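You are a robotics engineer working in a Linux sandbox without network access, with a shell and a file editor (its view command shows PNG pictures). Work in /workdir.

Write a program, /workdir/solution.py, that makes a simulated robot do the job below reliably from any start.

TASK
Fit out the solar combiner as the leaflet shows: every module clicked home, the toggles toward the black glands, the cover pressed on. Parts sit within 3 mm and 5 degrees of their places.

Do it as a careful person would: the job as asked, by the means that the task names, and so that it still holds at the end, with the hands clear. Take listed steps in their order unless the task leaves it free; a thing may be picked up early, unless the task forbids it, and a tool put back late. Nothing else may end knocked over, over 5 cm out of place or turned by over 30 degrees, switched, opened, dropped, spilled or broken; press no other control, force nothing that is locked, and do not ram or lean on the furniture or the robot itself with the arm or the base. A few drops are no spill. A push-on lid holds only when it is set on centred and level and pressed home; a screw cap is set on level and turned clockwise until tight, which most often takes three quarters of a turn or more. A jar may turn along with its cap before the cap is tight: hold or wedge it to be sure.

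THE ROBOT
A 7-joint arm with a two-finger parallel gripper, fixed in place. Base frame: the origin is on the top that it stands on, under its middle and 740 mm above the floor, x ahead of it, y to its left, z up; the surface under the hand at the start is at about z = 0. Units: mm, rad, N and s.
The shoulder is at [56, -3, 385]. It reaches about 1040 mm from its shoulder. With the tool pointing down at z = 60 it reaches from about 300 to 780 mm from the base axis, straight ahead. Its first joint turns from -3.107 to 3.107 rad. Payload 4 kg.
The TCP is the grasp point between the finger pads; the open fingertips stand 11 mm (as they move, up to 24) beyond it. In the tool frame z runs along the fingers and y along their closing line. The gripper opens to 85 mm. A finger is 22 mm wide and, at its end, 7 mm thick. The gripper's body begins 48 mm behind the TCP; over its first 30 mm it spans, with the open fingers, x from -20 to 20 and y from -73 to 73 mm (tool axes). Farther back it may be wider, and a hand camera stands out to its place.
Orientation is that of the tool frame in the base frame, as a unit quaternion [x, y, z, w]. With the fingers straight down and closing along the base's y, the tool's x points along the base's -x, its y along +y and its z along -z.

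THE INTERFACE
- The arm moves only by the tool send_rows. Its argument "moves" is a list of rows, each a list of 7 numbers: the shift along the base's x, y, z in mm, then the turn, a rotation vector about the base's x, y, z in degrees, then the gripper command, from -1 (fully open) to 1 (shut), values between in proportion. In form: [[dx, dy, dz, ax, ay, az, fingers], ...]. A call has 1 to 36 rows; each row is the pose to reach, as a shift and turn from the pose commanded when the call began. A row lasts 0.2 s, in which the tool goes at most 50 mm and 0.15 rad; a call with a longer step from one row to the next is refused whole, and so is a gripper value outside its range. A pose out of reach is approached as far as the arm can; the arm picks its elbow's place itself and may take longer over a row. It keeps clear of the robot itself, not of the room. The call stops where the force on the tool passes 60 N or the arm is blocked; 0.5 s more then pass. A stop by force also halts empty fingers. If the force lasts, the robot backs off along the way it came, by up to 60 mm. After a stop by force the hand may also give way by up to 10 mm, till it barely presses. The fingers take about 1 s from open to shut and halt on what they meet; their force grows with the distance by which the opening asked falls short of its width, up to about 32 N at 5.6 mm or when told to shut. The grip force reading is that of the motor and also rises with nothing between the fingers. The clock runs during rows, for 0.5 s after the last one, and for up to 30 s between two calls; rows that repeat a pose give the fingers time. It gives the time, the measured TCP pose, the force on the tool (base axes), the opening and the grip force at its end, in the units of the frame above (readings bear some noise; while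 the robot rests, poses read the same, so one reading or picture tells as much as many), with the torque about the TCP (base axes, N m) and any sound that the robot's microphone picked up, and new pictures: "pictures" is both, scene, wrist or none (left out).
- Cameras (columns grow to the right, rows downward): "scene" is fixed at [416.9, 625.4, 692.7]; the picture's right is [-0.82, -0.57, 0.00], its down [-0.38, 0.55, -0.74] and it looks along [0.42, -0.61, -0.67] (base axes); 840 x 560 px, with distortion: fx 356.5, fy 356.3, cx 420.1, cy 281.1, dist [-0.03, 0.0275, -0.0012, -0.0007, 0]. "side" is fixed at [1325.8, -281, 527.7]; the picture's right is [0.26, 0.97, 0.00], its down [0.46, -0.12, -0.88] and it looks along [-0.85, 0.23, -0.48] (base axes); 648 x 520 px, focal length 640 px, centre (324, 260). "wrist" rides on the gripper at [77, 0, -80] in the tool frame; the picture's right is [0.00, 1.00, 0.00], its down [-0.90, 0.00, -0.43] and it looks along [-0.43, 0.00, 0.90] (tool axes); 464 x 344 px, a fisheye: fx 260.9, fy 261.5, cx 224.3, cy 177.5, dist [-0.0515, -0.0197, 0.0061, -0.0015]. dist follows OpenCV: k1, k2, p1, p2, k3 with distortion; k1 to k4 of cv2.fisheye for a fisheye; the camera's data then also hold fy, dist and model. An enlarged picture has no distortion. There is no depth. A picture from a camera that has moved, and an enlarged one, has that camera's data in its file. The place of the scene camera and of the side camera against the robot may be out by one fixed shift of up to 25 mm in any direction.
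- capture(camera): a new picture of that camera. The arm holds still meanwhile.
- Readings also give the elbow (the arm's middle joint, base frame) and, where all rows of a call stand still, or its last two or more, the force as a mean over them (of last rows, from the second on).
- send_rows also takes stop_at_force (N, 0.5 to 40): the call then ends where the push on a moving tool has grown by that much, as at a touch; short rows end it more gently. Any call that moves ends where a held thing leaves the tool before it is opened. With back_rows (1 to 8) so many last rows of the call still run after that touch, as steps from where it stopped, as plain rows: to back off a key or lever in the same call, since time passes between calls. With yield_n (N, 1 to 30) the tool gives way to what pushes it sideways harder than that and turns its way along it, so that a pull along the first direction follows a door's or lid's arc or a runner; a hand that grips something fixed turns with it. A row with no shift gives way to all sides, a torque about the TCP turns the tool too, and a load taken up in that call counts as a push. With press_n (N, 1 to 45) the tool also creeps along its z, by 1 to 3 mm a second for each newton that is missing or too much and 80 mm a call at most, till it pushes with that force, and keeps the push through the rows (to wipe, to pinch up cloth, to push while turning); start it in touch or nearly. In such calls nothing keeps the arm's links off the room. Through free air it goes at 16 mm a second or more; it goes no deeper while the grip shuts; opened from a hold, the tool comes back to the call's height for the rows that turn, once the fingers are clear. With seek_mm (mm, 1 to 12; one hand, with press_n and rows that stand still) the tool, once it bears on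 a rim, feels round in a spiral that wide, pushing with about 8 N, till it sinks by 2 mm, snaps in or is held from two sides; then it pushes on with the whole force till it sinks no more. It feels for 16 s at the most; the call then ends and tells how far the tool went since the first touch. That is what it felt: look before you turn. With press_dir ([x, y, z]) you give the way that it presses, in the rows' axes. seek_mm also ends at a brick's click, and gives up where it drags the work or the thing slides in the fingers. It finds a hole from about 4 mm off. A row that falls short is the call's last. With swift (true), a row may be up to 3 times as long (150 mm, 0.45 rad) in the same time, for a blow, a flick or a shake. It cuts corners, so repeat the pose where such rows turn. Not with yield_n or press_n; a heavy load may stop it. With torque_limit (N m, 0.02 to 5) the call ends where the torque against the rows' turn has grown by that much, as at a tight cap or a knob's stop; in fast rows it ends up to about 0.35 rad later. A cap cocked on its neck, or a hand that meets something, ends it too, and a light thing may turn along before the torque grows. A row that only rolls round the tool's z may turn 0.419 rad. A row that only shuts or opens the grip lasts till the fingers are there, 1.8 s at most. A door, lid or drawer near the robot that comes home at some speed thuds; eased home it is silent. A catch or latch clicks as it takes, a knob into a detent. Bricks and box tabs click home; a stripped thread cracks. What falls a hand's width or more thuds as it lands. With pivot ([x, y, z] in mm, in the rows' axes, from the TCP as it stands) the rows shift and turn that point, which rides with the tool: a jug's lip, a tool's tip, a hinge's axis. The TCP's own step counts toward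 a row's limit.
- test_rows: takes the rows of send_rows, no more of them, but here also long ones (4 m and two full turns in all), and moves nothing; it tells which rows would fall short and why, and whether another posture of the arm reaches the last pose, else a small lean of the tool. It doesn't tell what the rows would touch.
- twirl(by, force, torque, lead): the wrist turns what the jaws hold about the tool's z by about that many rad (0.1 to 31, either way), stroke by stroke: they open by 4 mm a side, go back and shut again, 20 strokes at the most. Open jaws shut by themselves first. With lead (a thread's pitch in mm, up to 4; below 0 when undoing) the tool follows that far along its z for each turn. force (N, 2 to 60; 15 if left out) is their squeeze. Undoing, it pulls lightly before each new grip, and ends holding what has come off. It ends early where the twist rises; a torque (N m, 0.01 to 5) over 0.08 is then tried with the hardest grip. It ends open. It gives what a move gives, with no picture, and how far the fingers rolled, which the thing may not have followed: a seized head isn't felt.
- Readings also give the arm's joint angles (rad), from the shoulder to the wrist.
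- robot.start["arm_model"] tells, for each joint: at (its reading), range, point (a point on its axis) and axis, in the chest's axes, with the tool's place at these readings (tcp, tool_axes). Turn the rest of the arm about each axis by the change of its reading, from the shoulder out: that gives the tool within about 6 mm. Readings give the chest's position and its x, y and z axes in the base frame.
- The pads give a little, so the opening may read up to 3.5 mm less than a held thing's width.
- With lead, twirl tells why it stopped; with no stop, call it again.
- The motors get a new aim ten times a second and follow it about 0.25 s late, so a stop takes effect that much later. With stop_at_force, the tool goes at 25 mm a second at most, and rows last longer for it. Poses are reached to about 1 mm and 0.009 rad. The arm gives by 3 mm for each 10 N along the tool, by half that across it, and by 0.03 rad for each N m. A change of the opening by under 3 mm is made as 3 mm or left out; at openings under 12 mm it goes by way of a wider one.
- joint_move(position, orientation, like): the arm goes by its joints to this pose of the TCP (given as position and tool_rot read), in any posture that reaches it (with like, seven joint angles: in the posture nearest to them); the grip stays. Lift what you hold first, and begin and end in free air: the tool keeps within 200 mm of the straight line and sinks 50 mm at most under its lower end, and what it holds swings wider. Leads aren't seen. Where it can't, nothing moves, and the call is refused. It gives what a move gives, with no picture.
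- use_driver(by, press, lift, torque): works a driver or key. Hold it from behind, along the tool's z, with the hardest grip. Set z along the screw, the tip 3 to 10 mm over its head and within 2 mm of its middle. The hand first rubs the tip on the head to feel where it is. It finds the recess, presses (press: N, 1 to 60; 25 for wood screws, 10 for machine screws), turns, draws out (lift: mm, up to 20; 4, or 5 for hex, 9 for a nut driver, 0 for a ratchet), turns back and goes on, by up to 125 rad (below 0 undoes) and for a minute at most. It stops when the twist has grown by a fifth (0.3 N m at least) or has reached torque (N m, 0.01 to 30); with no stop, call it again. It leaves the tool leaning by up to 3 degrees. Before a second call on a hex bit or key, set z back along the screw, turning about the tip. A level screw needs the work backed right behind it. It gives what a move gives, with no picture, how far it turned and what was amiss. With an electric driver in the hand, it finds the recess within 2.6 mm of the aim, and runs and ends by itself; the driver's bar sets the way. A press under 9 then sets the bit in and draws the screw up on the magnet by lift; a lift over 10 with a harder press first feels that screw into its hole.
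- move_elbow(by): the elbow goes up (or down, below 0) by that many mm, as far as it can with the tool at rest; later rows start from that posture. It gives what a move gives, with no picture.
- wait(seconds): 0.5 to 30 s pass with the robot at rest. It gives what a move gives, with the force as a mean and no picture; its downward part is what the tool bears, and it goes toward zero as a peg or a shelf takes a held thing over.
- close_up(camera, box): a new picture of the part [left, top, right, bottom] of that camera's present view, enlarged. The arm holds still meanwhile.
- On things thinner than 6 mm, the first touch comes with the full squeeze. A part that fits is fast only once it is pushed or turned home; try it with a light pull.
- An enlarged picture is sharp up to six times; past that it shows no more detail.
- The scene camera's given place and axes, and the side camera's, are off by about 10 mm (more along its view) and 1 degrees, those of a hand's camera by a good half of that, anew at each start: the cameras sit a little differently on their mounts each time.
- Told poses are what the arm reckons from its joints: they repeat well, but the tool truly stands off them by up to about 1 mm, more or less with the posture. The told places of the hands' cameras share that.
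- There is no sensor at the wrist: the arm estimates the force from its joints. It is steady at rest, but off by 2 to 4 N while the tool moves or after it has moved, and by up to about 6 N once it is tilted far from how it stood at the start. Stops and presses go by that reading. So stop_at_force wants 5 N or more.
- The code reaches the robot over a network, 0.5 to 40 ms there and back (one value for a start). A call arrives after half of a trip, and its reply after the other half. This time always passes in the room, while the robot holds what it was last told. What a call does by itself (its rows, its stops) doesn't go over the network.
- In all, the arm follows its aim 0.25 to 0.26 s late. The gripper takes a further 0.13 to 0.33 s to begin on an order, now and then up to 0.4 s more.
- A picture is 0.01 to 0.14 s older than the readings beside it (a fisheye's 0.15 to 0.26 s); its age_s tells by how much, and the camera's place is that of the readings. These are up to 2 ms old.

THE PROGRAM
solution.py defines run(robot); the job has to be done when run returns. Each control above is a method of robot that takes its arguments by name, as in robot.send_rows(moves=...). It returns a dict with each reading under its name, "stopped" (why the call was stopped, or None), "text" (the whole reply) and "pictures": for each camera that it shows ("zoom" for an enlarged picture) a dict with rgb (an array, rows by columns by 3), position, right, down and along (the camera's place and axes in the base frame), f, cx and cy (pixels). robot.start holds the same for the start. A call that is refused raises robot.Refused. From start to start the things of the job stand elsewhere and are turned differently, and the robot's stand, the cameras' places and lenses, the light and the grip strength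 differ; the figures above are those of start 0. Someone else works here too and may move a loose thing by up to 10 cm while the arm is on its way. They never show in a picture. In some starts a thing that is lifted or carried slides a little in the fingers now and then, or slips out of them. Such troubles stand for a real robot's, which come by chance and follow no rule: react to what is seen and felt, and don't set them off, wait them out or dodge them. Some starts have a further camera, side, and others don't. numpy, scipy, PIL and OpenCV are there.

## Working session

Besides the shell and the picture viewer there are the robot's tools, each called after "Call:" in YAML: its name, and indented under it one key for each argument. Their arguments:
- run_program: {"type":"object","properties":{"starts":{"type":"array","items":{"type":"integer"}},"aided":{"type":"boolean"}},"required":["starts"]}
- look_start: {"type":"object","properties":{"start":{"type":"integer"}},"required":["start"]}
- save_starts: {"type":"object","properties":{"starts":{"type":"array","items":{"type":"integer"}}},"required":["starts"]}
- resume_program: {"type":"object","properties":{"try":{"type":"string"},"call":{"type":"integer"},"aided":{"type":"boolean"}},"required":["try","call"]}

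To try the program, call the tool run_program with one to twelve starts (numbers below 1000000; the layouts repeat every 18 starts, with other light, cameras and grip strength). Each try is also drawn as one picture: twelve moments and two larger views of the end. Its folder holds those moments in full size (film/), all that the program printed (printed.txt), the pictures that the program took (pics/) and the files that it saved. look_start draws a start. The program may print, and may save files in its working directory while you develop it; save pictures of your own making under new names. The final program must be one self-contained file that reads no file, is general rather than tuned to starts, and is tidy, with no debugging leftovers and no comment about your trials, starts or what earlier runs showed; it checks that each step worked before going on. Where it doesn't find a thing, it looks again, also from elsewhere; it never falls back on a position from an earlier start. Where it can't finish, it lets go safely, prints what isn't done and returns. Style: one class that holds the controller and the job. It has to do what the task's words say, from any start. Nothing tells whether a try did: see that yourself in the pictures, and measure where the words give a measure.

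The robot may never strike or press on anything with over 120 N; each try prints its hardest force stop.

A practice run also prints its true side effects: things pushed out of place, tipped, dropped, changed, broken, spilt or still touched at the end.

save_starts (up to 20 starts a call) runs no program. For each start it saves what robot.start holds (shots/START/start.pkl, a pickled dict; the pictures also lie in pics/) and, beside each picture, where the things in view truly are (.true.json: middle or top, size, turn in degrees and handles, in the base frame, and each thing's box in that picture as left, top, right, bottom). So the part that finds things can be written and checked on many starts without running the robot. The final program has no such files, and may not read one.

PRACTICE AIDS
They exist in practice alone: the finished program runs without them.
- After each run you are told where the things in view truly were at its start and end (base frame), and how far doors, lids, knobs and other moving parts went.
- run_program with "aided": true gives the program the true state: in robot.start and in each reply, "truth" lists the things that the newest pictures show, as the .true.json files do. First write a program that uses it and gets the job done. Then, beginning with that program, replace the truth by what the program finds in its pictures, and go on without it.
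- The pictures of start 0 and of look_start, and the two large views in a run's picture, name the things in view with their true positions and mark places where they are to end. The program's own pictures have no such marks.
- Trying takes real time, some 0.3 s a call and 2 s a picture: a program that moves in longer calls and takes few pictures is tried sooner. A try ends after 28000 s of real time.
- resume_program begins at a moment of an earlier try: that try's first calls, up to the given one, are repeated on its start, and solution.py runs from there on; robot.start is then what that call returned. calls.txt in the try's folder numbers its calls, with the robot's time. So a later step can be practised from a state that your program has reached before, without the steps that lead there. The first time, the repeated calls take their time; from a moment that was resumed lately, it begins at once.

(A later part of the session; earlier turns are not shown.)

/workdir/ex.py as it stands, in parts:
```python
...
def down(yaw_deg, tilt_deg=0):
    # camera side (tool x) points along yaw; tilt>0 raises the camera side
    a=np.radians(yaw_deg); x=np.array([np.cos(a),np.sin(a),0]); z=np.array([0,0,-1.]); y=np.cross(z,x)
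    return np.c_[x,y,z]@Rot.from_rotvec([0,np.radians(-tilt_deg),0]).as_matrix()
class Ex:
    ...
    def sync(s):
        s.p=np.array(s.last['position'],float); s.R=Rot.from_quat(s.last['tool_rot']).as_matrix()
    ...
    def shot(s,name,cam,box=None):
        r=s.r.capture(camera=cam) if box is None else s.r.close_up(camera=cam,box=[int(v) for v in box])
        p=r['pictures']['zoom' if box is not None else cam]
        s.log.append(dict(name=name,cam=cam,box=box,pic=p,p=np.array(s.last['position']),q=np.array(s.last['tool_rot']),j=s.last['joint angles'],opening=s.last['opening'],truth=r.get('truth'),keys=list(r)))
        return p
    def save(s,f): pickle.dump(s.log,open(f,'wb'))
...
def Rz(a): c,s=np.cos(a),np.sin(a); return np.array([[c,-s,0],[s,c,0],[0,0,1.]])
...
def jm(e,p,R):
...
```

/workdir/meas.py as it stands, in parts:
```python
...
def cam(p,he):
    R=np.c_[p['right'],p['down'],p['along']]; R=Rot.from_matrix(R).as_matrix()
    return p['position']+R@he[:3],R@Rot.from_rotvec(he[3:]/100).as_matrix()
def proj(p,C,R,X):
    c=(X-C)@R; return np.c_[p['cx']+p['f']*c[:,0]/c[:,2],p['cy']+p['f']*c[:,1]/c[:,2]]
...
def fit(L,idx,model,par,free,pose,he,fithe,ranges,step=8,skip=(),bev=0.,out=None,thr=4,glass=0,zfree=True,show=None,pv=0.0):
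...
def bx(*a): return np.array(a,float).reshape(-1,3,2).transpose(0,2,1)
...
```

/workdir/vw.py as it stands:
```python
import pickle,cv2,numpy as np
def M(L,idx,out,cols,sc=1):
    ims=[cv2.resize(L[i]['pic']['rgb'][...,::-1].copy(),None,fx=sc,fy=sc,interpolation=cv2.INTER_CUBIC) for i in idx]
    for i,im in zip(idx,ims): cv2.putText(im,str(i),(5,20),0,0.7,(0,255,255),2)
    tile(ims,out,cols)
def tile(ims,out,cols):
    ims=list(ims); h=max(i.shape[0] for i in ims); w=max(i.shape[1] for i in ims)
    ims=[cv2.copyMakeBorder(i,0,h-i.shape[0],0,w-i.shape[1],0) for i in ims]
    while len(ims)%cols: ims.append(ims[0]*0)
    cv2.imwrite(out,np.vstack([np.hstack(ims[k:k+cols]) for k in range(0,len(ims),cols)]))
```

View /workdir/v/a.png

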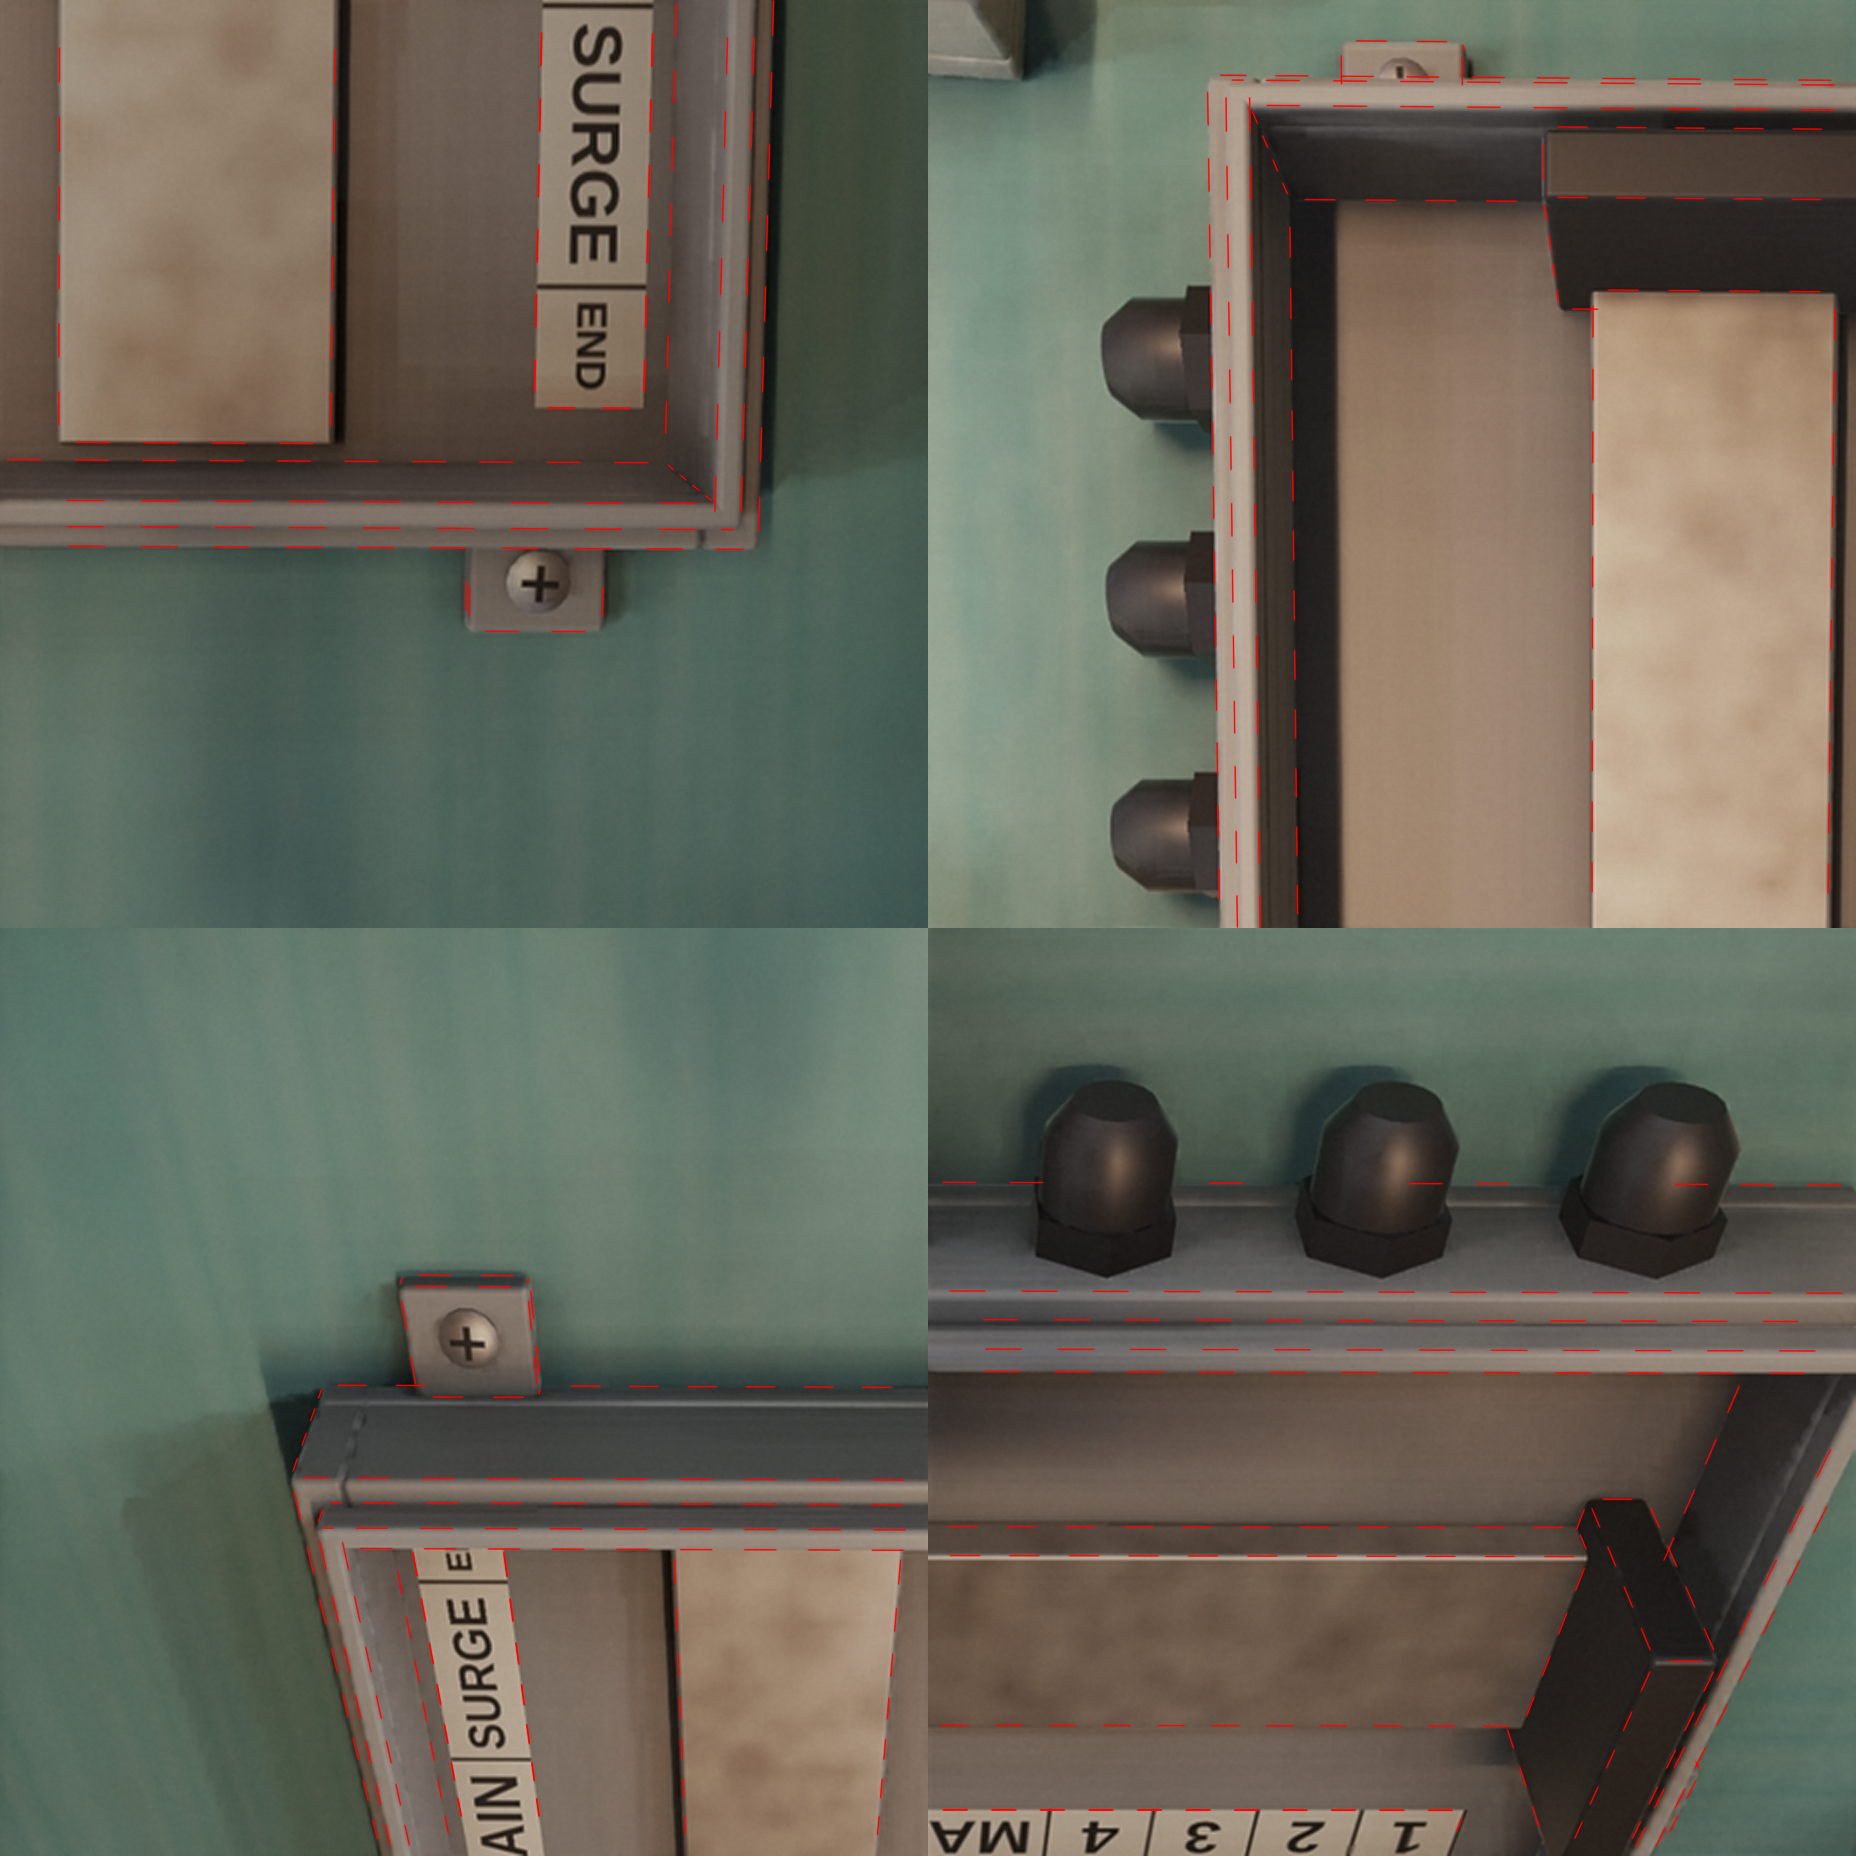

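```bash
cd /workdir; cat > m3.py <<'E'
from meas import *
L=pickle.load(open('runs/006_start14/log.pkl','rb'))
pose,he,par=pickle.load(open('m2.pkl','rb'))
k=98/par['X']
for n in par:
    if n!='bev': par[n]*=k
par['X']=98;par['Y']=68
sk=range(16,21)
free=[k for k in par if k not in('bev','X','Y')]
pose,he,par=fit(L,list(range(30)),boxmodel,par,[],[480,345.3,0,180],[-5.6,-.5,-1,.75,.38,-.15],True,[2,1.5,1],skip=sk,pv=.5,step=10)
pose,he,par=fit(L,list(range(30)),boxmodel,par,free,pose,he,True,[1,.8,.8],skip=sk,pv=.5,step=10)
pickle.dump((pose,he,par),open('m3.pkl','wb'))
# label dividers
Q=Rot.from_rotvec([0,0,np.radians(pose[3])]).as_matrix()
for i in [0,5,10,15]:
    p=L[i]['pic']; C,R=cam(p,he); xs=np.arange(-80,90,.1)
    pr=0
    for y in (45,45.5,56.5,57):
        u=proj(p,C,R,np.c_[xs,xs*0+y,xs*0+par['zf']]@Q.T+pose[:3]).astype(np.float32)
        pr=pr+cv2.remap(p['rgb'].astype(np.float32).mean(2),u[None,:,0],u[None,:,1],cv2.INTER_CUBIC)[0]
    from scipy.signal import find_peaks
    print(xs[find_peaks(-pr,prominence=50)[0]])
def module(p):
    W=p['W']; return bx([-W,W,-p['L'],p['L'],p['zf'],p['zb']],[-W,W,-p['L'],-p['n'],0,p['zf']],[-W,W,p['n'],p['L'],0,p['zf']],[-W,W,-p['N'],p['N'],p['zb'],p['zn']],[-p['tw'],p['tw'],p['t0'],p['t1'],p['zn'],p['zt']])
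def lying(f,h):
    def g(p):
        B=f(p); return np.stack([np.c_[-B[:,1,2]+h,B[:,0,1],B[:,0,0]+p['W']],np.c_[-B[:,0,2]+h,B[:,1,1],B[:,1,0]+p['W']]],1)
    return g
def stop(p):
    W=p['W']; return bx([-W,W,-p['L'],p['L'],p['zf'],p['zb']],[-W,W,-p['L'],-p['n'],0,p['zf']],[-W,W,p['n'],p['L'],0,p['zf']])
def cart(p): W=p['W']; return bx([-W,W,-p['L'],p['L'],0,p['zb']])
def base(p):
    W=p['W']; return bx([-W,W,-p['L'],p['L'],p['zf'],p['zb']],[-W,W,-p['L'],-p['n'],0,p['zf']],[-W,W,p['n'],p['L'],0,p['zf']],[-W,W,-p['L'],-p['N'],p['zb'],p['zn']],[-W,W,p['N'],p['L'],p['zb'],p['zn']])
ims=[]
def go(idx,f,par,free,ps,yaws):
    for y in yaws:
        r=fit(L,idx,f,par,[],[*ps,pose[2]*0,y],he,False,[4,3,2,1.5],pv=.5,zfree=False,step=6,bev=.8)
        r=fit(L,idx,f,par,free,r[0],he,False,[1.5,1,.8,.6,.6],pv=.5,zfree=False,step=6,bev=.8,out='v/t.png',show=[0,len(idx)-1])
        ims.append(cv2.resize(cv2.imread('v/t.png'),None,fx=.5,fy=.5,interpolation=cv2.INTER_AREA))
p=dict(W=18,L=40,zf=5,zb=44,n=17.8,N=22.5,zn=64,tw=12,t0=-17,t1=-7,zt=71)
go([31,32,33,34,35],lying(module,35.5),p,list(p),[429,525],[236])
p=dict(W=4.5,L=22.5,zf=5,zb=33,n=17.8); go([36,37,38],lying(stop,16.5),p,list(p),[536,538],[239])
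p=dict(W=9,L=22.5,zb=42); go([39,40,41,42,43],lying(cart,21),p,list(p),[244,553],[327])
p=dict(W=18,L=40,zf=5,zb=22,n=17.8,N=23,zn=44); go([50],lying(base,22),p,[k for k in p if k!='W'],[774,224],[127])
p=dict(W=9,L=40,zf=5,zb=44,n=17.8,N=22.5,zn=64,tw=5,t0=-17,t1=-7,zt=71); go([30],module,p,['W','L','N','tw','t0','t1'],[601,485],[176])
tile(ims,'v/a.png',2)
E
time python3 m3.py | grep -v '^ \[\|^dv\|^  '
```

```text
pose [480.08 345.24  -0.86 180.03] he [-5.2  -0.19 -0.27  0.73  0.37 -0.17] med 0.103
{}
pose [480.07 345.23  -0.93 180.06] he [-5.21 -0.07 -0.23  0.77  0.39 -0.21] med 0.095
{'Xi': 91.13, 'Yi': 61.07, 'Xl': 94.28, 'Yl': 64.18, 'zf': 5.15, 'zw': 25.26, 'zl': 31.47, 's0': -84.79, 's1': -76.22, 'r1': 87.67, 'ry': 0.08, 'rw': 17.16, 'zr': 11.84, 'sw': 22.3, 'zs': 39.74, 'l0': -75.27, 'l1': 84.05, 'ly0': 43.99, 'ly1': 58.15, 'ty': 45.05, 'tw': 8.73, 'tx': 113.91, 'tz': 3.41}
[-57.5 -39.4 -21.5  -3.6  32.5  68.4  88.7]
[-76.  -57.9 -39.9 -22.   -3.9  32.1  68. ]
[-75.9 -57.6 -39.7 -21.8  -3.7  32.4  68.2]
[-75.8 -57.7 -39.8 -21.9  -3.8  32.2  68.1]
pose [429.22 525.84  -0.   235.42] he [-5.21 -0.07 -0.23  0.78  0.39 -0.22] med 0.095
{}
pose [429.17 525.81  -0.   235.42] he [-5.21 -0.07 -0.23  0.77  0.39 -0.22] med 0.055
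{'W': 17.28, 'L': 39.97, 'zf': 5.14, 'zb': 44.05, 'n': 17.86, 'N': 22.52, 'zn': 63.96, 'tw': 14.14, 't0': -16.83, 't1': -7.03, 'zt': 70.6}
pose [535.4  538.1   -0.   238.88] he [-5.21 -0.07 -0.23  0.77  0.39 -0.21] med 0.069
{}
pose [535.38 537.99  -0.   238.92] he [-5.21 -0.07 -0.23  0.77  0.39 -0.21] med 0.018
{'W': 4.31, 'L': 22.48, 'zf': 5.09, 'zb': 32.98, 'n': 17.81}
pose [243.76 553.39  -0.   327.13] he [-5.21 -0.07 -0.23  0.77  0.39 -0.22] med 0.054
{}
pose [243.68 553.31  -0.   327.11] he [-5.21 -0.07 -0.23  0.77  0.39 -0.22] med 0.037
{'W': 8.44, 'L': 22.43, 'zb': 41.97}
pose [773.75 225.08  -0.   127.12] he [-5.21 -0.07 -0.23  0.77  0.39 -0.21] med 0.043
{}
pose [773.92 224.73  -0.   127.21] he [-5.21 -0.07 -0.23  0.77  0.39 -0.21] med 0.015
{'L': 39.71, 'zf': 4.99, 'zb': 21.12, 'n': 17.88, 'N': 18.28, 'zn': 43.45}
pose [600.59 485.25  -0.   176.43] he [-5.21 -0.07 -0.23  0.77  0.39 -0.22] med 0.127
{}
pose [600.81 485.26  -0.   176.41] he [-5.21 -0.07 -0.23  0.77  0.39 -0.21] med 0.019
{'W': 8.73, 'L': 39.88, 'N': 22.38, 'tw': 5.63, 't0': -16.78, 't1': -6.81}
real	0m29.301s
user	0m40.861s
sys	0m0.304s
```

View /workdir/v/a.png

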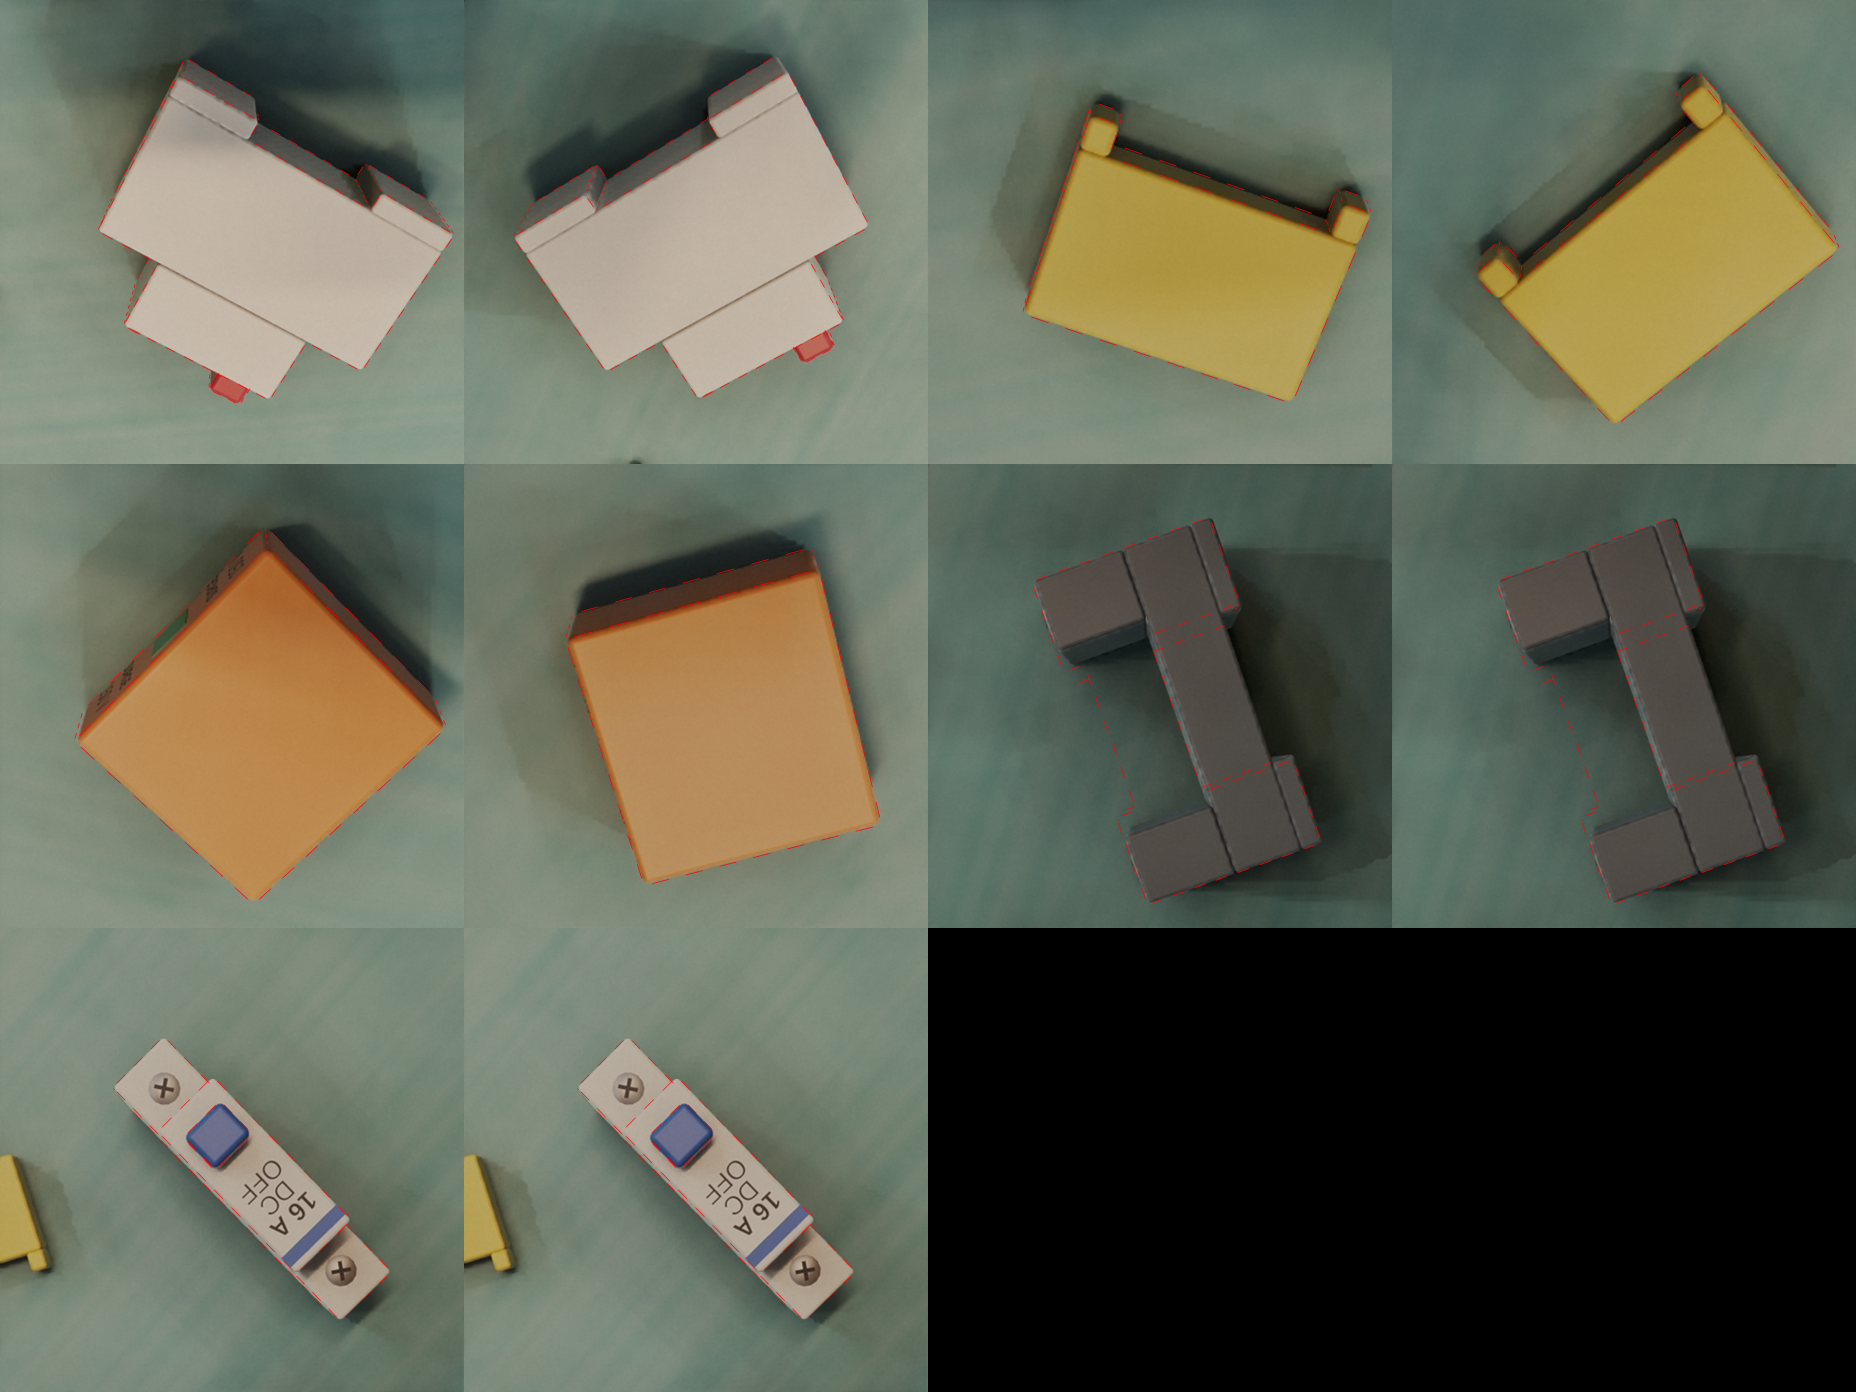

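```bash
cd /workdir; python3 - <<'E' | grep -v '^ \[\|^dv\|^  '
src=open('m3.py').read()
a=src.index('def module'); b=src.index('p=dict(W=18,L=40,zf=5,zb=44')
exec("from meas import *\nL=pickle.load(open('runs/006_start14/log.pkl','rb'))\npose,he,par=pickle.load(open('m3.pkl','rb'))\n"+src[a:b])
p=dict(W=17.5,L=40,zf=5,zb=22,n=17.8,N=23,zn=44); go([50],lying(base,22),p,[k for k in p if k!='W'],[774,224],[307])
def cover(p): return bx([-p['X'],p['X'],-p['Y'],p['Y'],0,p['zc']],[-p['hx'],p['hx'],-p['hy'],p['hy'],p['zc'],p['zh']])
p=dict(X=98,Y=68,zc=63,hx=25,hy=6,zh=77,bev=1.5)
idx=list(range(44,50))
r=fit(L,idx,cover,p,[],[196,343,-.5,3],he,False,[3,2,1.5],pv=.5,zfree=False,step=8,glass=1,thr=2)
r=fit(L,idx,cover,p,list(p),r[0],he,False,[2,1.5,1,1],pv=.5,zfree=False,step=8,glass=1,thr=2,out='v/a.png',show=[0,2,3,5])
E
```

```text
pose [773.97 224.8   -0.   306.99] he [-5.21 -0.07 -0.23  0.77  0.39 -0.22] med 0.116
{}
pose [773.71 225.07  -0.   307.22] he [-5.21 -0.07 -0.23  0.77  0.39 -0.21] med 0.037
{'L': 39.88, 'zf': 4.72, 'zb': 21.47, 'n': 17.14, 'N': 23.0, 'zn': 43.65}
pose [195.88 343.27  -0.5    2.64] he [-5.21 -0.07 -0.23  0.77  0.39 -0.21] med 0.206
{}
pose [196.16 342.77  -0.5    2.73] he [-5.21 -0.07 -0.23  0.77  0.49 -0.21] med 0.16
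{'X': 96.49, 'Y': 66.36, 'zc': 61.51, 'hx': 24.14, 'hy': 6.43, 'zh': 77.94, 'bev': -1.1}
```

View /workdir/v/a.png

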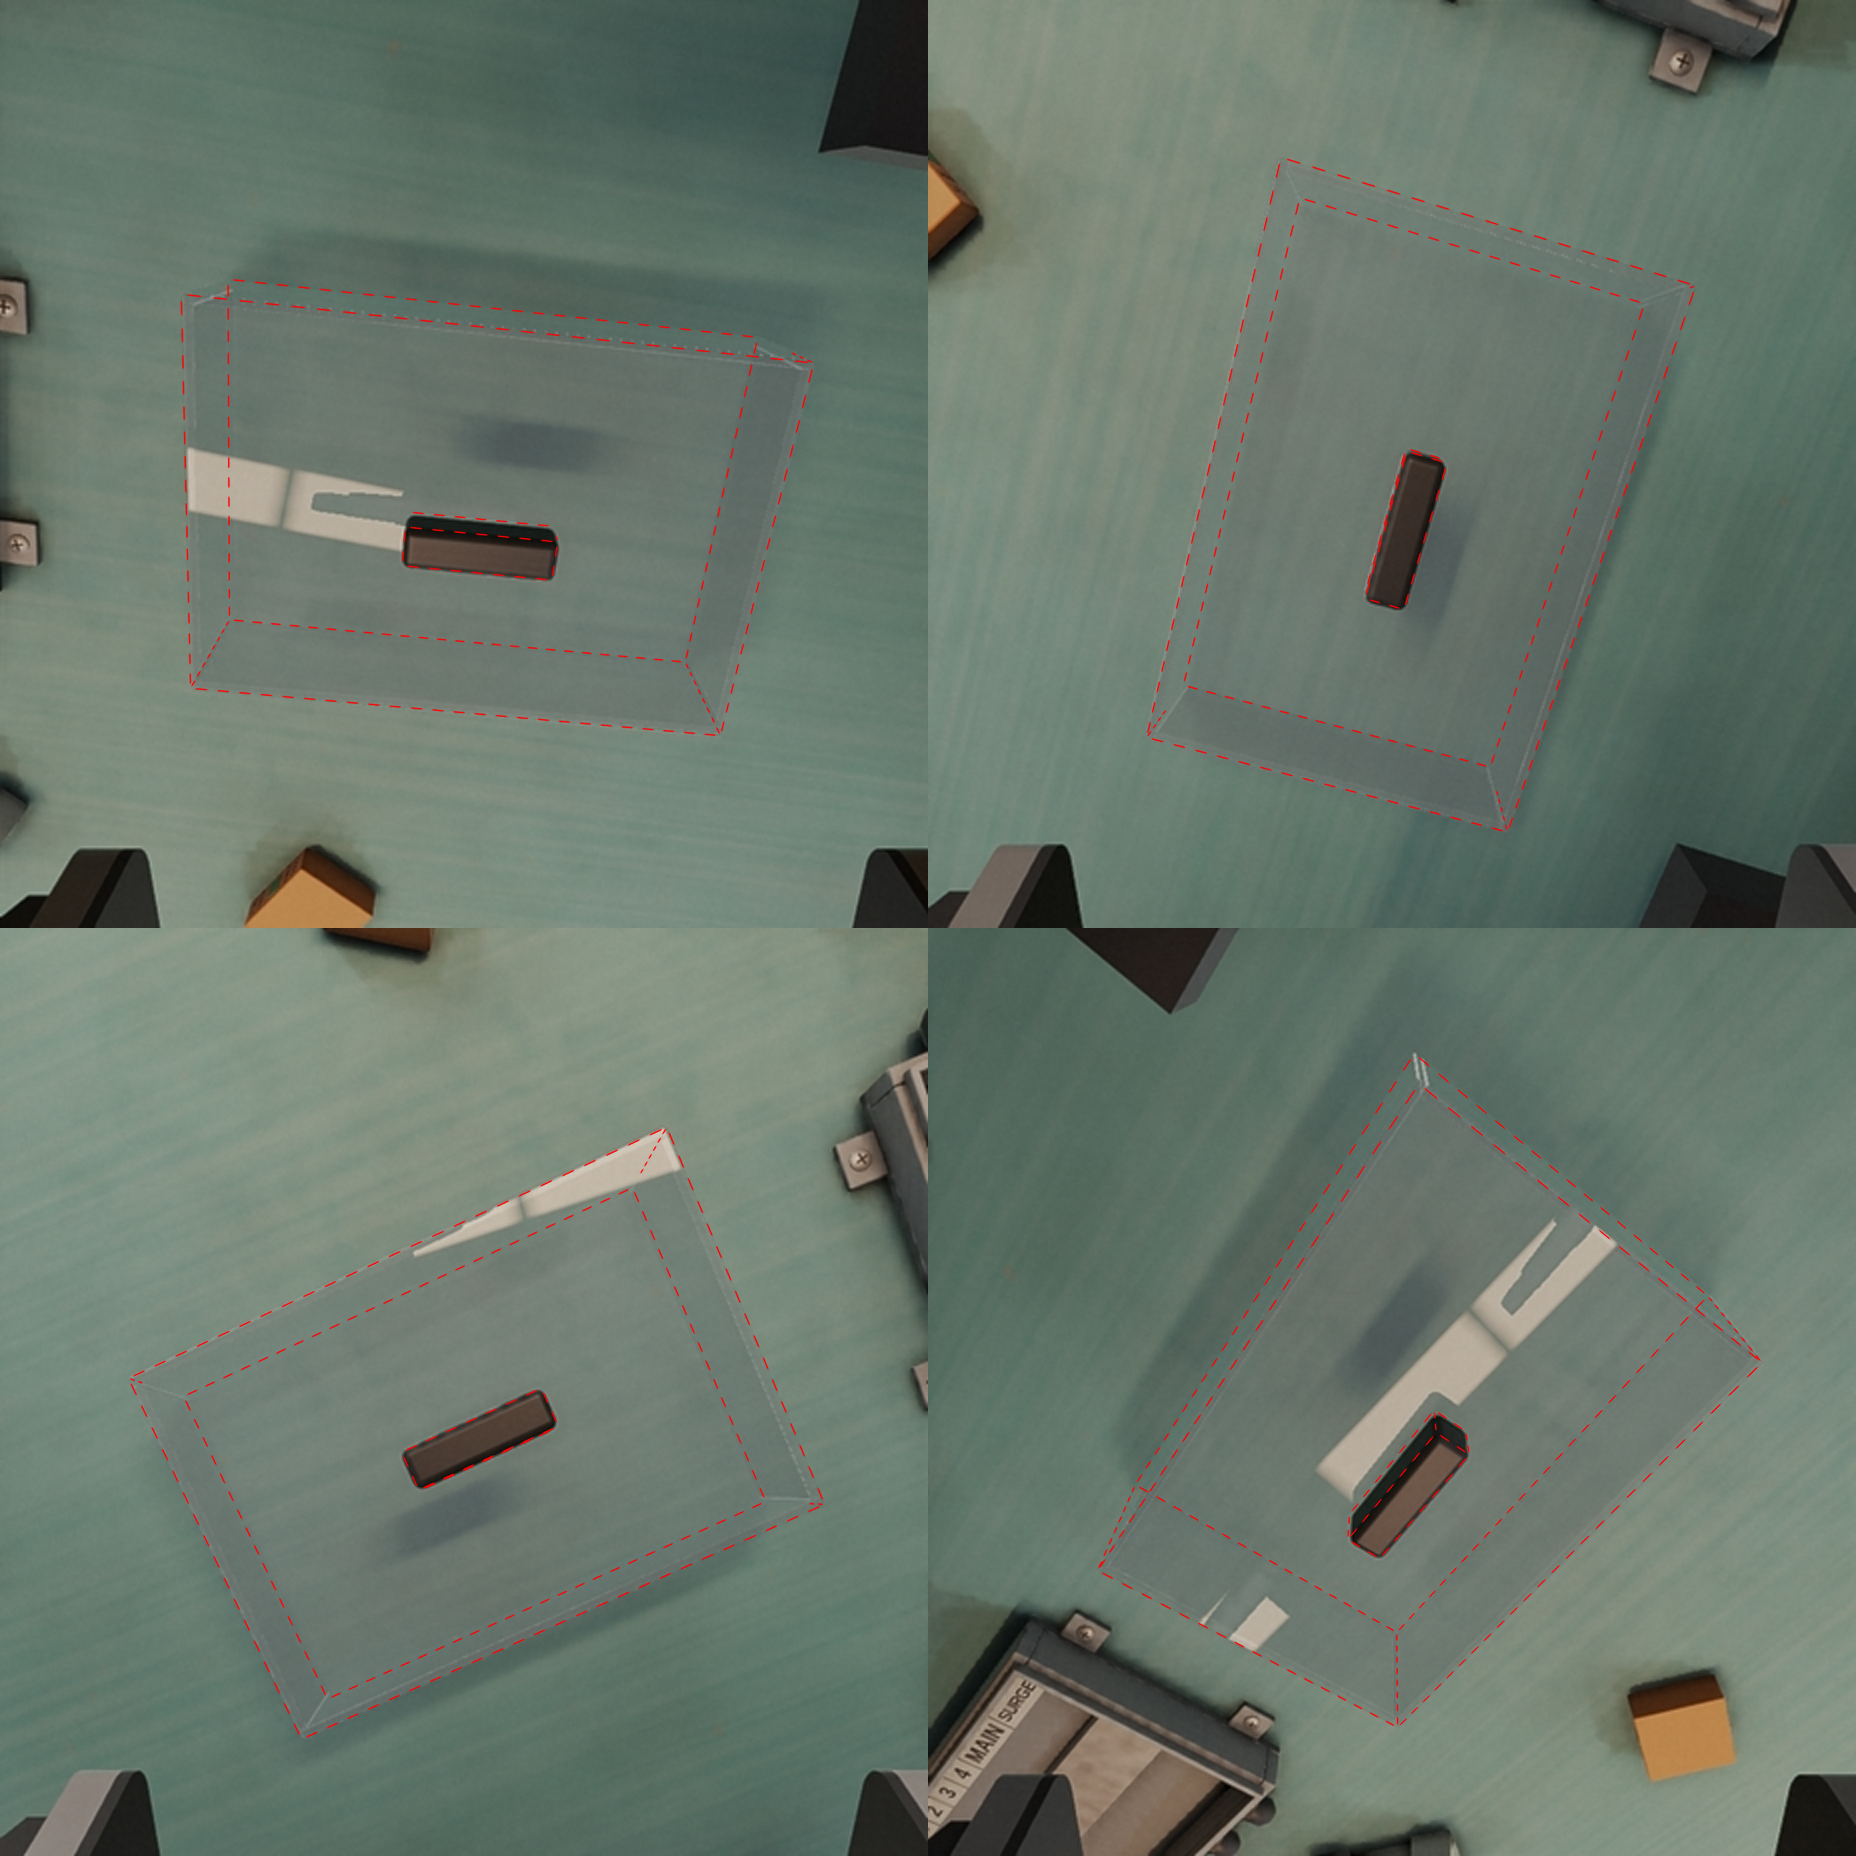

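```bash
cd /workdir; cat >> ex.py <<'E'
def cmd(w): return float(np.clip(1-2*w/85,-1,1))
def tip(w): return 11+np.sqrt(57.5**2-(w/2-5.7)**2)-44
def show(tag,r):
    extra=[l for l in r['text'].split('\n') if l.split(':')[0] not in('time_s','position','tool_rot','ft_force','moment','opening','grasp_force','joint angles','elbow','chest position','chest axes',"joints allow a turn about the tool's z of")]
    print(tag,r['time_s'],r['position'],'F',r['ft_force'],'M',r['moment'],'op',r['opening'],r['grasp_force'],r['stopped'],extra)
def rel(e,d,w=(0,0,0),g=None,n=1,hold=1,tag='',**kw):
    if g is not None: e.g=g
    rows=[[float(v) for v in [*(np.array(d)*k/n),*(np.array(w)*k/n),e.g]] for k in range(1,n+1)]
    e.last=e.r.send_rows(moves=rows+[rows[-1]]*hold,**kw); e.sync(); show(tag,e.last); return e.last
def to(e,p,R,tag='',it=2,**kw):
    for k in range(it):
        d=p-e.p; w=np.degrees(Rot.from_matrix(R@e.R.T).as_rotvec())
        rel(e,d,w,n=int(max(1,np.ceil(np.linalg.norm(d)/20),np.ceil(np.linalg.norm(w)/6))),hold=2,tag=f'{tag} to {np.round(p,1)}',**kw)
def tr(e,name):
    r=e.r.capture(camera='scene'); print([(t['centre'],t['yaw'],t['tilt']) for t in r['truth'] if t['name']==name] if isinstance(r['truth'],list) else r['truth'])
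E
cat > solution.py <<'E'
import sys; sys.path.insert(0,'/workdir')
from ex import *
def run(robot):
    e=Ex(robot); O=np.array([480.07,345.23,0]); Q=Rz(np.radians(180.06))
    for k,(c,yaw,dy) in enumerate([((631,269),146,0),((600.8,485.3),176.4,1.2)]):
        P=Rz(np.radians(yaw)); R=down(yaw); G=np.array([3.5,0,47+tip(45)])
        p=np.r_[c,0]+P@G
        jm(e,np.array([500,380,200.]),R)
        to(e,p+[0,0,45],R,it=1,g=cmd(62)); to(e,p,R)
        rel(e,[0,0,0],g=1,hold=0,tag='grip')
        rel(e,[0,0,60],n=3,tag='lift'); e.shot('h','wrist'); e.shot('hz','wrist',[130,110,330,310])
        R=down(180.06); t=O+Q@(G+[-67+18*k,dy,6.5])
        to(e,e.p*[1,1,0]+[0,0,170],e.R,it=1)
        to(e,t*[1,1,0]+[0,0,170]+Q@[2,0,0],R,it=1); to(e,t+[0,0,12]+Q@[2,0,0],R); to(e,t+[0,0,8],R,it=3)
        e.shot('h','wrist'); e.shot('hz','wrist',[130,110,330,310]); tr(e,'string breaker')
        for j in range(10): rel(e,[0,0,-2],hold=2,tag='down')
        e.shot('hz','wrist',[130,110,330,310]); tr(e,'string breaker')
        rel(e,[0,0,12],n=2,hold=2,tag='up')
        rel(e,[0,0,3],n=1,hold=2,tag='up')
        rel(e,[0,0,-3],n=1,hold=2,tag='down')
        rel(e,[0,0,0],g=cmd(60),hold=0,tag='open'); rel(e,[0,0,80],n=4,tag='away'); tr(e,'string breaker')
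    e.save('log.pkl')
E
```

```text
(no output)
```

Call:
run_program:
  starts: [14]
  aided: true

```text
start 14: the program ran to its end; ended at 80 s after 74 calls; force stops 0; side effects: none; picture: runs/007_start14/film.png
truly, at the start (base frame, mm): string breaker middle [601.0, 485.0, 36.0], turned 176.0 degrees; string breaker middle [631.0, 269.0, 36.0], turned 146.0 degrees; string breaker middle [737.0, 390.0, 36.0], turned -169.0 degrees; string breaker middle [806.0, 416.0, 36.0], turned 143.0 degrees; main isolator middle [429.0, 525.0, 18.0], turned 56.0 degrees; surge base middle [774.0, 224.0, 18.0], turned -53.0 degrees; surge cartridge middle [358.0, 167.0, 9.0], turned 42.0 degrees; surge cartridge middle [244.0, 553.0, 9.0], turned 147.0 degrees; end stop middle [536.0, 538.0, 5.0], turned 59.0 degrees; clear cover middle [196.0, 343.0, 39.0], turned 3.0 degrees
truly, at the end (base frame, mm): string breaker middle [529.0, 345.0, 43.0], turned 180.0 degrees; string breaker middle [547.0, 345.0, 43.0], turned 180.0 degrees; string breaker middle [737.0, 390.0, 36.0], turned -169.0 degrees; string breaker middle [806.0, 416.0, 36.0], turned 143.0 degrees; main isolator middle [429.0, 525.0, 18.0], turned 56.0 degrees; surge base middle [774.0, 224.0, 18.0], turned -53.0 degrees; surge cartridge middle [358.0, 167.0, 9.0], turned 42.0 degrees; surge cartridge middle [244.0, 553.0, 9.0], turned 147.0 degrees; end stop middle [536.0, 538.0, 5.0], turned 59.0 degrees; clear cover middle [196.0, 343.0, 39.0], turned 3.0 degrees; leaflet middle [489.0, -25.0, 133.0], turned -179.0 degrees
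, 0.16] op 44.7 30.4 None ['mean force: [1.06, 0.95, -1.18]']
 to [525.6 344.1  83.5] 61.7 [525.3, 345.0, 84.1] F [-0.6, 0.8, 0.2] M [0.17, 0.0, 0.16] op 44.7 30.7 None ['mean force: [-0.57, 0.7, 0.3]']
[([529.0, 345.0, 50.0], 180.0, 1), ([547.0, 345.0, 43.0], 180.0, 0), ([737.0, 390.0, 36.0], -169.0, 0), ([806.0, 416.0, 36.0], 143.0, 0)]
down 62.9 [525.6, 344.5, 81.5] F [-1.6, -1.3, -1.3] M [0.24, -0.18, 0.13] op 44.7 30.6 None ['mean force: [-1.47, -0.68, -1.3]']
down 64.0 [525.6, 345.0, 80.0] F [-1.1, 1.1, -1.7] M [0.23, 0.03, 0.12] op 44.7 30.5 None ['mean force: [-0.59, 1.48, -1.52]']
down 65.1 [525.7, 345.2, 78.5] F [-1.1, 2.4, 0.2] M [-0.02, 0.1, 0.17] op 44.7 30.7 None ['mean force: [-1.06, 2.17, 0.05]']
down 66.2 [525.8, 345.3, 78.4] F [-2.4, 1.3, 3.7] M [-0.03, 0.15, 0.19] op 44.7 30.8 None ['mean force: [-2.32, 1.34, 3.67]']
down 67.3 [525.8, 345.2, 78.3] F [-2.6, 1.2, 6.6] M [0.01, 0.15, 0.16] op 44.7 30.9 None ['mean force: [-2.57, 1.52, 6.56]']
down 68.5 [525.9, 345.5, 78.3] F [-5.2, 0.0, 11.0] M [-0.15, 0.16, 0.15] op 44.7 30.4 None ['mean force: [-5.15, -0.1, 10.99]']
down 69.6 [525.9, 345.5, 78.2] F [-5.3, 0.0, 14.0] M [-0.16, 0.2, 0.13] op 44.7 30.7 None ['mean force: [-5.42, 0.05, 13.95]']
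down 70.7 [525.9, 345.6, 78.1] F [-6.4, -0.8, 17.1] M [-0.18, 0.21, 0.13] op 44.7 30.6 None ['mean force: [-6.58, -0.7, 17.25]']
down 71.8 [525.3, 345.1, 77.1] F [-8.0, -1.9, 20.1] M [-0.15, 0.17, 0.21] op 44.7 30.3 None ['mean force: [-7.94, -1.65, 19.92]', 'heard: snap']
down 72.9 [525.3, 345.1, 77.1] F [-9.4, -3.4, 23.5] M [-0.18, 0.16, 0.22] op 44.7 30.8 None ['mean force: [-9.32, -3.37, 23.54]']
[([529.0, 345.0, 43.0], 180.0, 0), ([547.0, 345.0, 43.0], 180.0, 0), ([737.0, 390.0, 36.0], -169.0, 0), ([806.0, 416.0, 36.0], 143.0, 0)]
up 74.3 [525.3, 345.0, 77.1] F [-2.4, 2.0, 3.1] M [-0.06, -0.02, 0.22] op 44.7 30.5 None ['mean force: [-2.13, 2.1, 2.89]']
up 75.4 [525.3, 345.0, 77.1] F [-0.6, 3.5, -3.2] M [-0.03, -0.02, 0.22] op 44.7 30.4 None ['mean force: [-0.62, 3.61, -2.89]']
down 76.5 [525.3, 345.0, 77.1] F [-2.3, 2.2, 2.3] M [-0.04, 0.02, 0.22] op 44.7 30.8 None ['mean force: [-2.37, 2.31, 2.06]']
open 78.5 [525.4, 345.0, 77.2] F [1.5, 2.0, 0.5] M [-0.25, 0.0, 0.21] op 60.3 0.1 None ['mean force: [1.05, 2.07, 0.47]']
away 80.0 [526.2, 344.2, 156.7] F [1.0, 4.2, -2.5] M [-0.58, 0.08, 0.25] op 60.3 0.1 None []
[([529.0, 345.0, 43.0], 180.0, 0), ([547.0, 345.0, 43.0], 180.0, 0), ([737.0, 390.0, 36.0], -169.0, 0), ([806.0, 416.0, 36.0], 143.0, 0)]
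```

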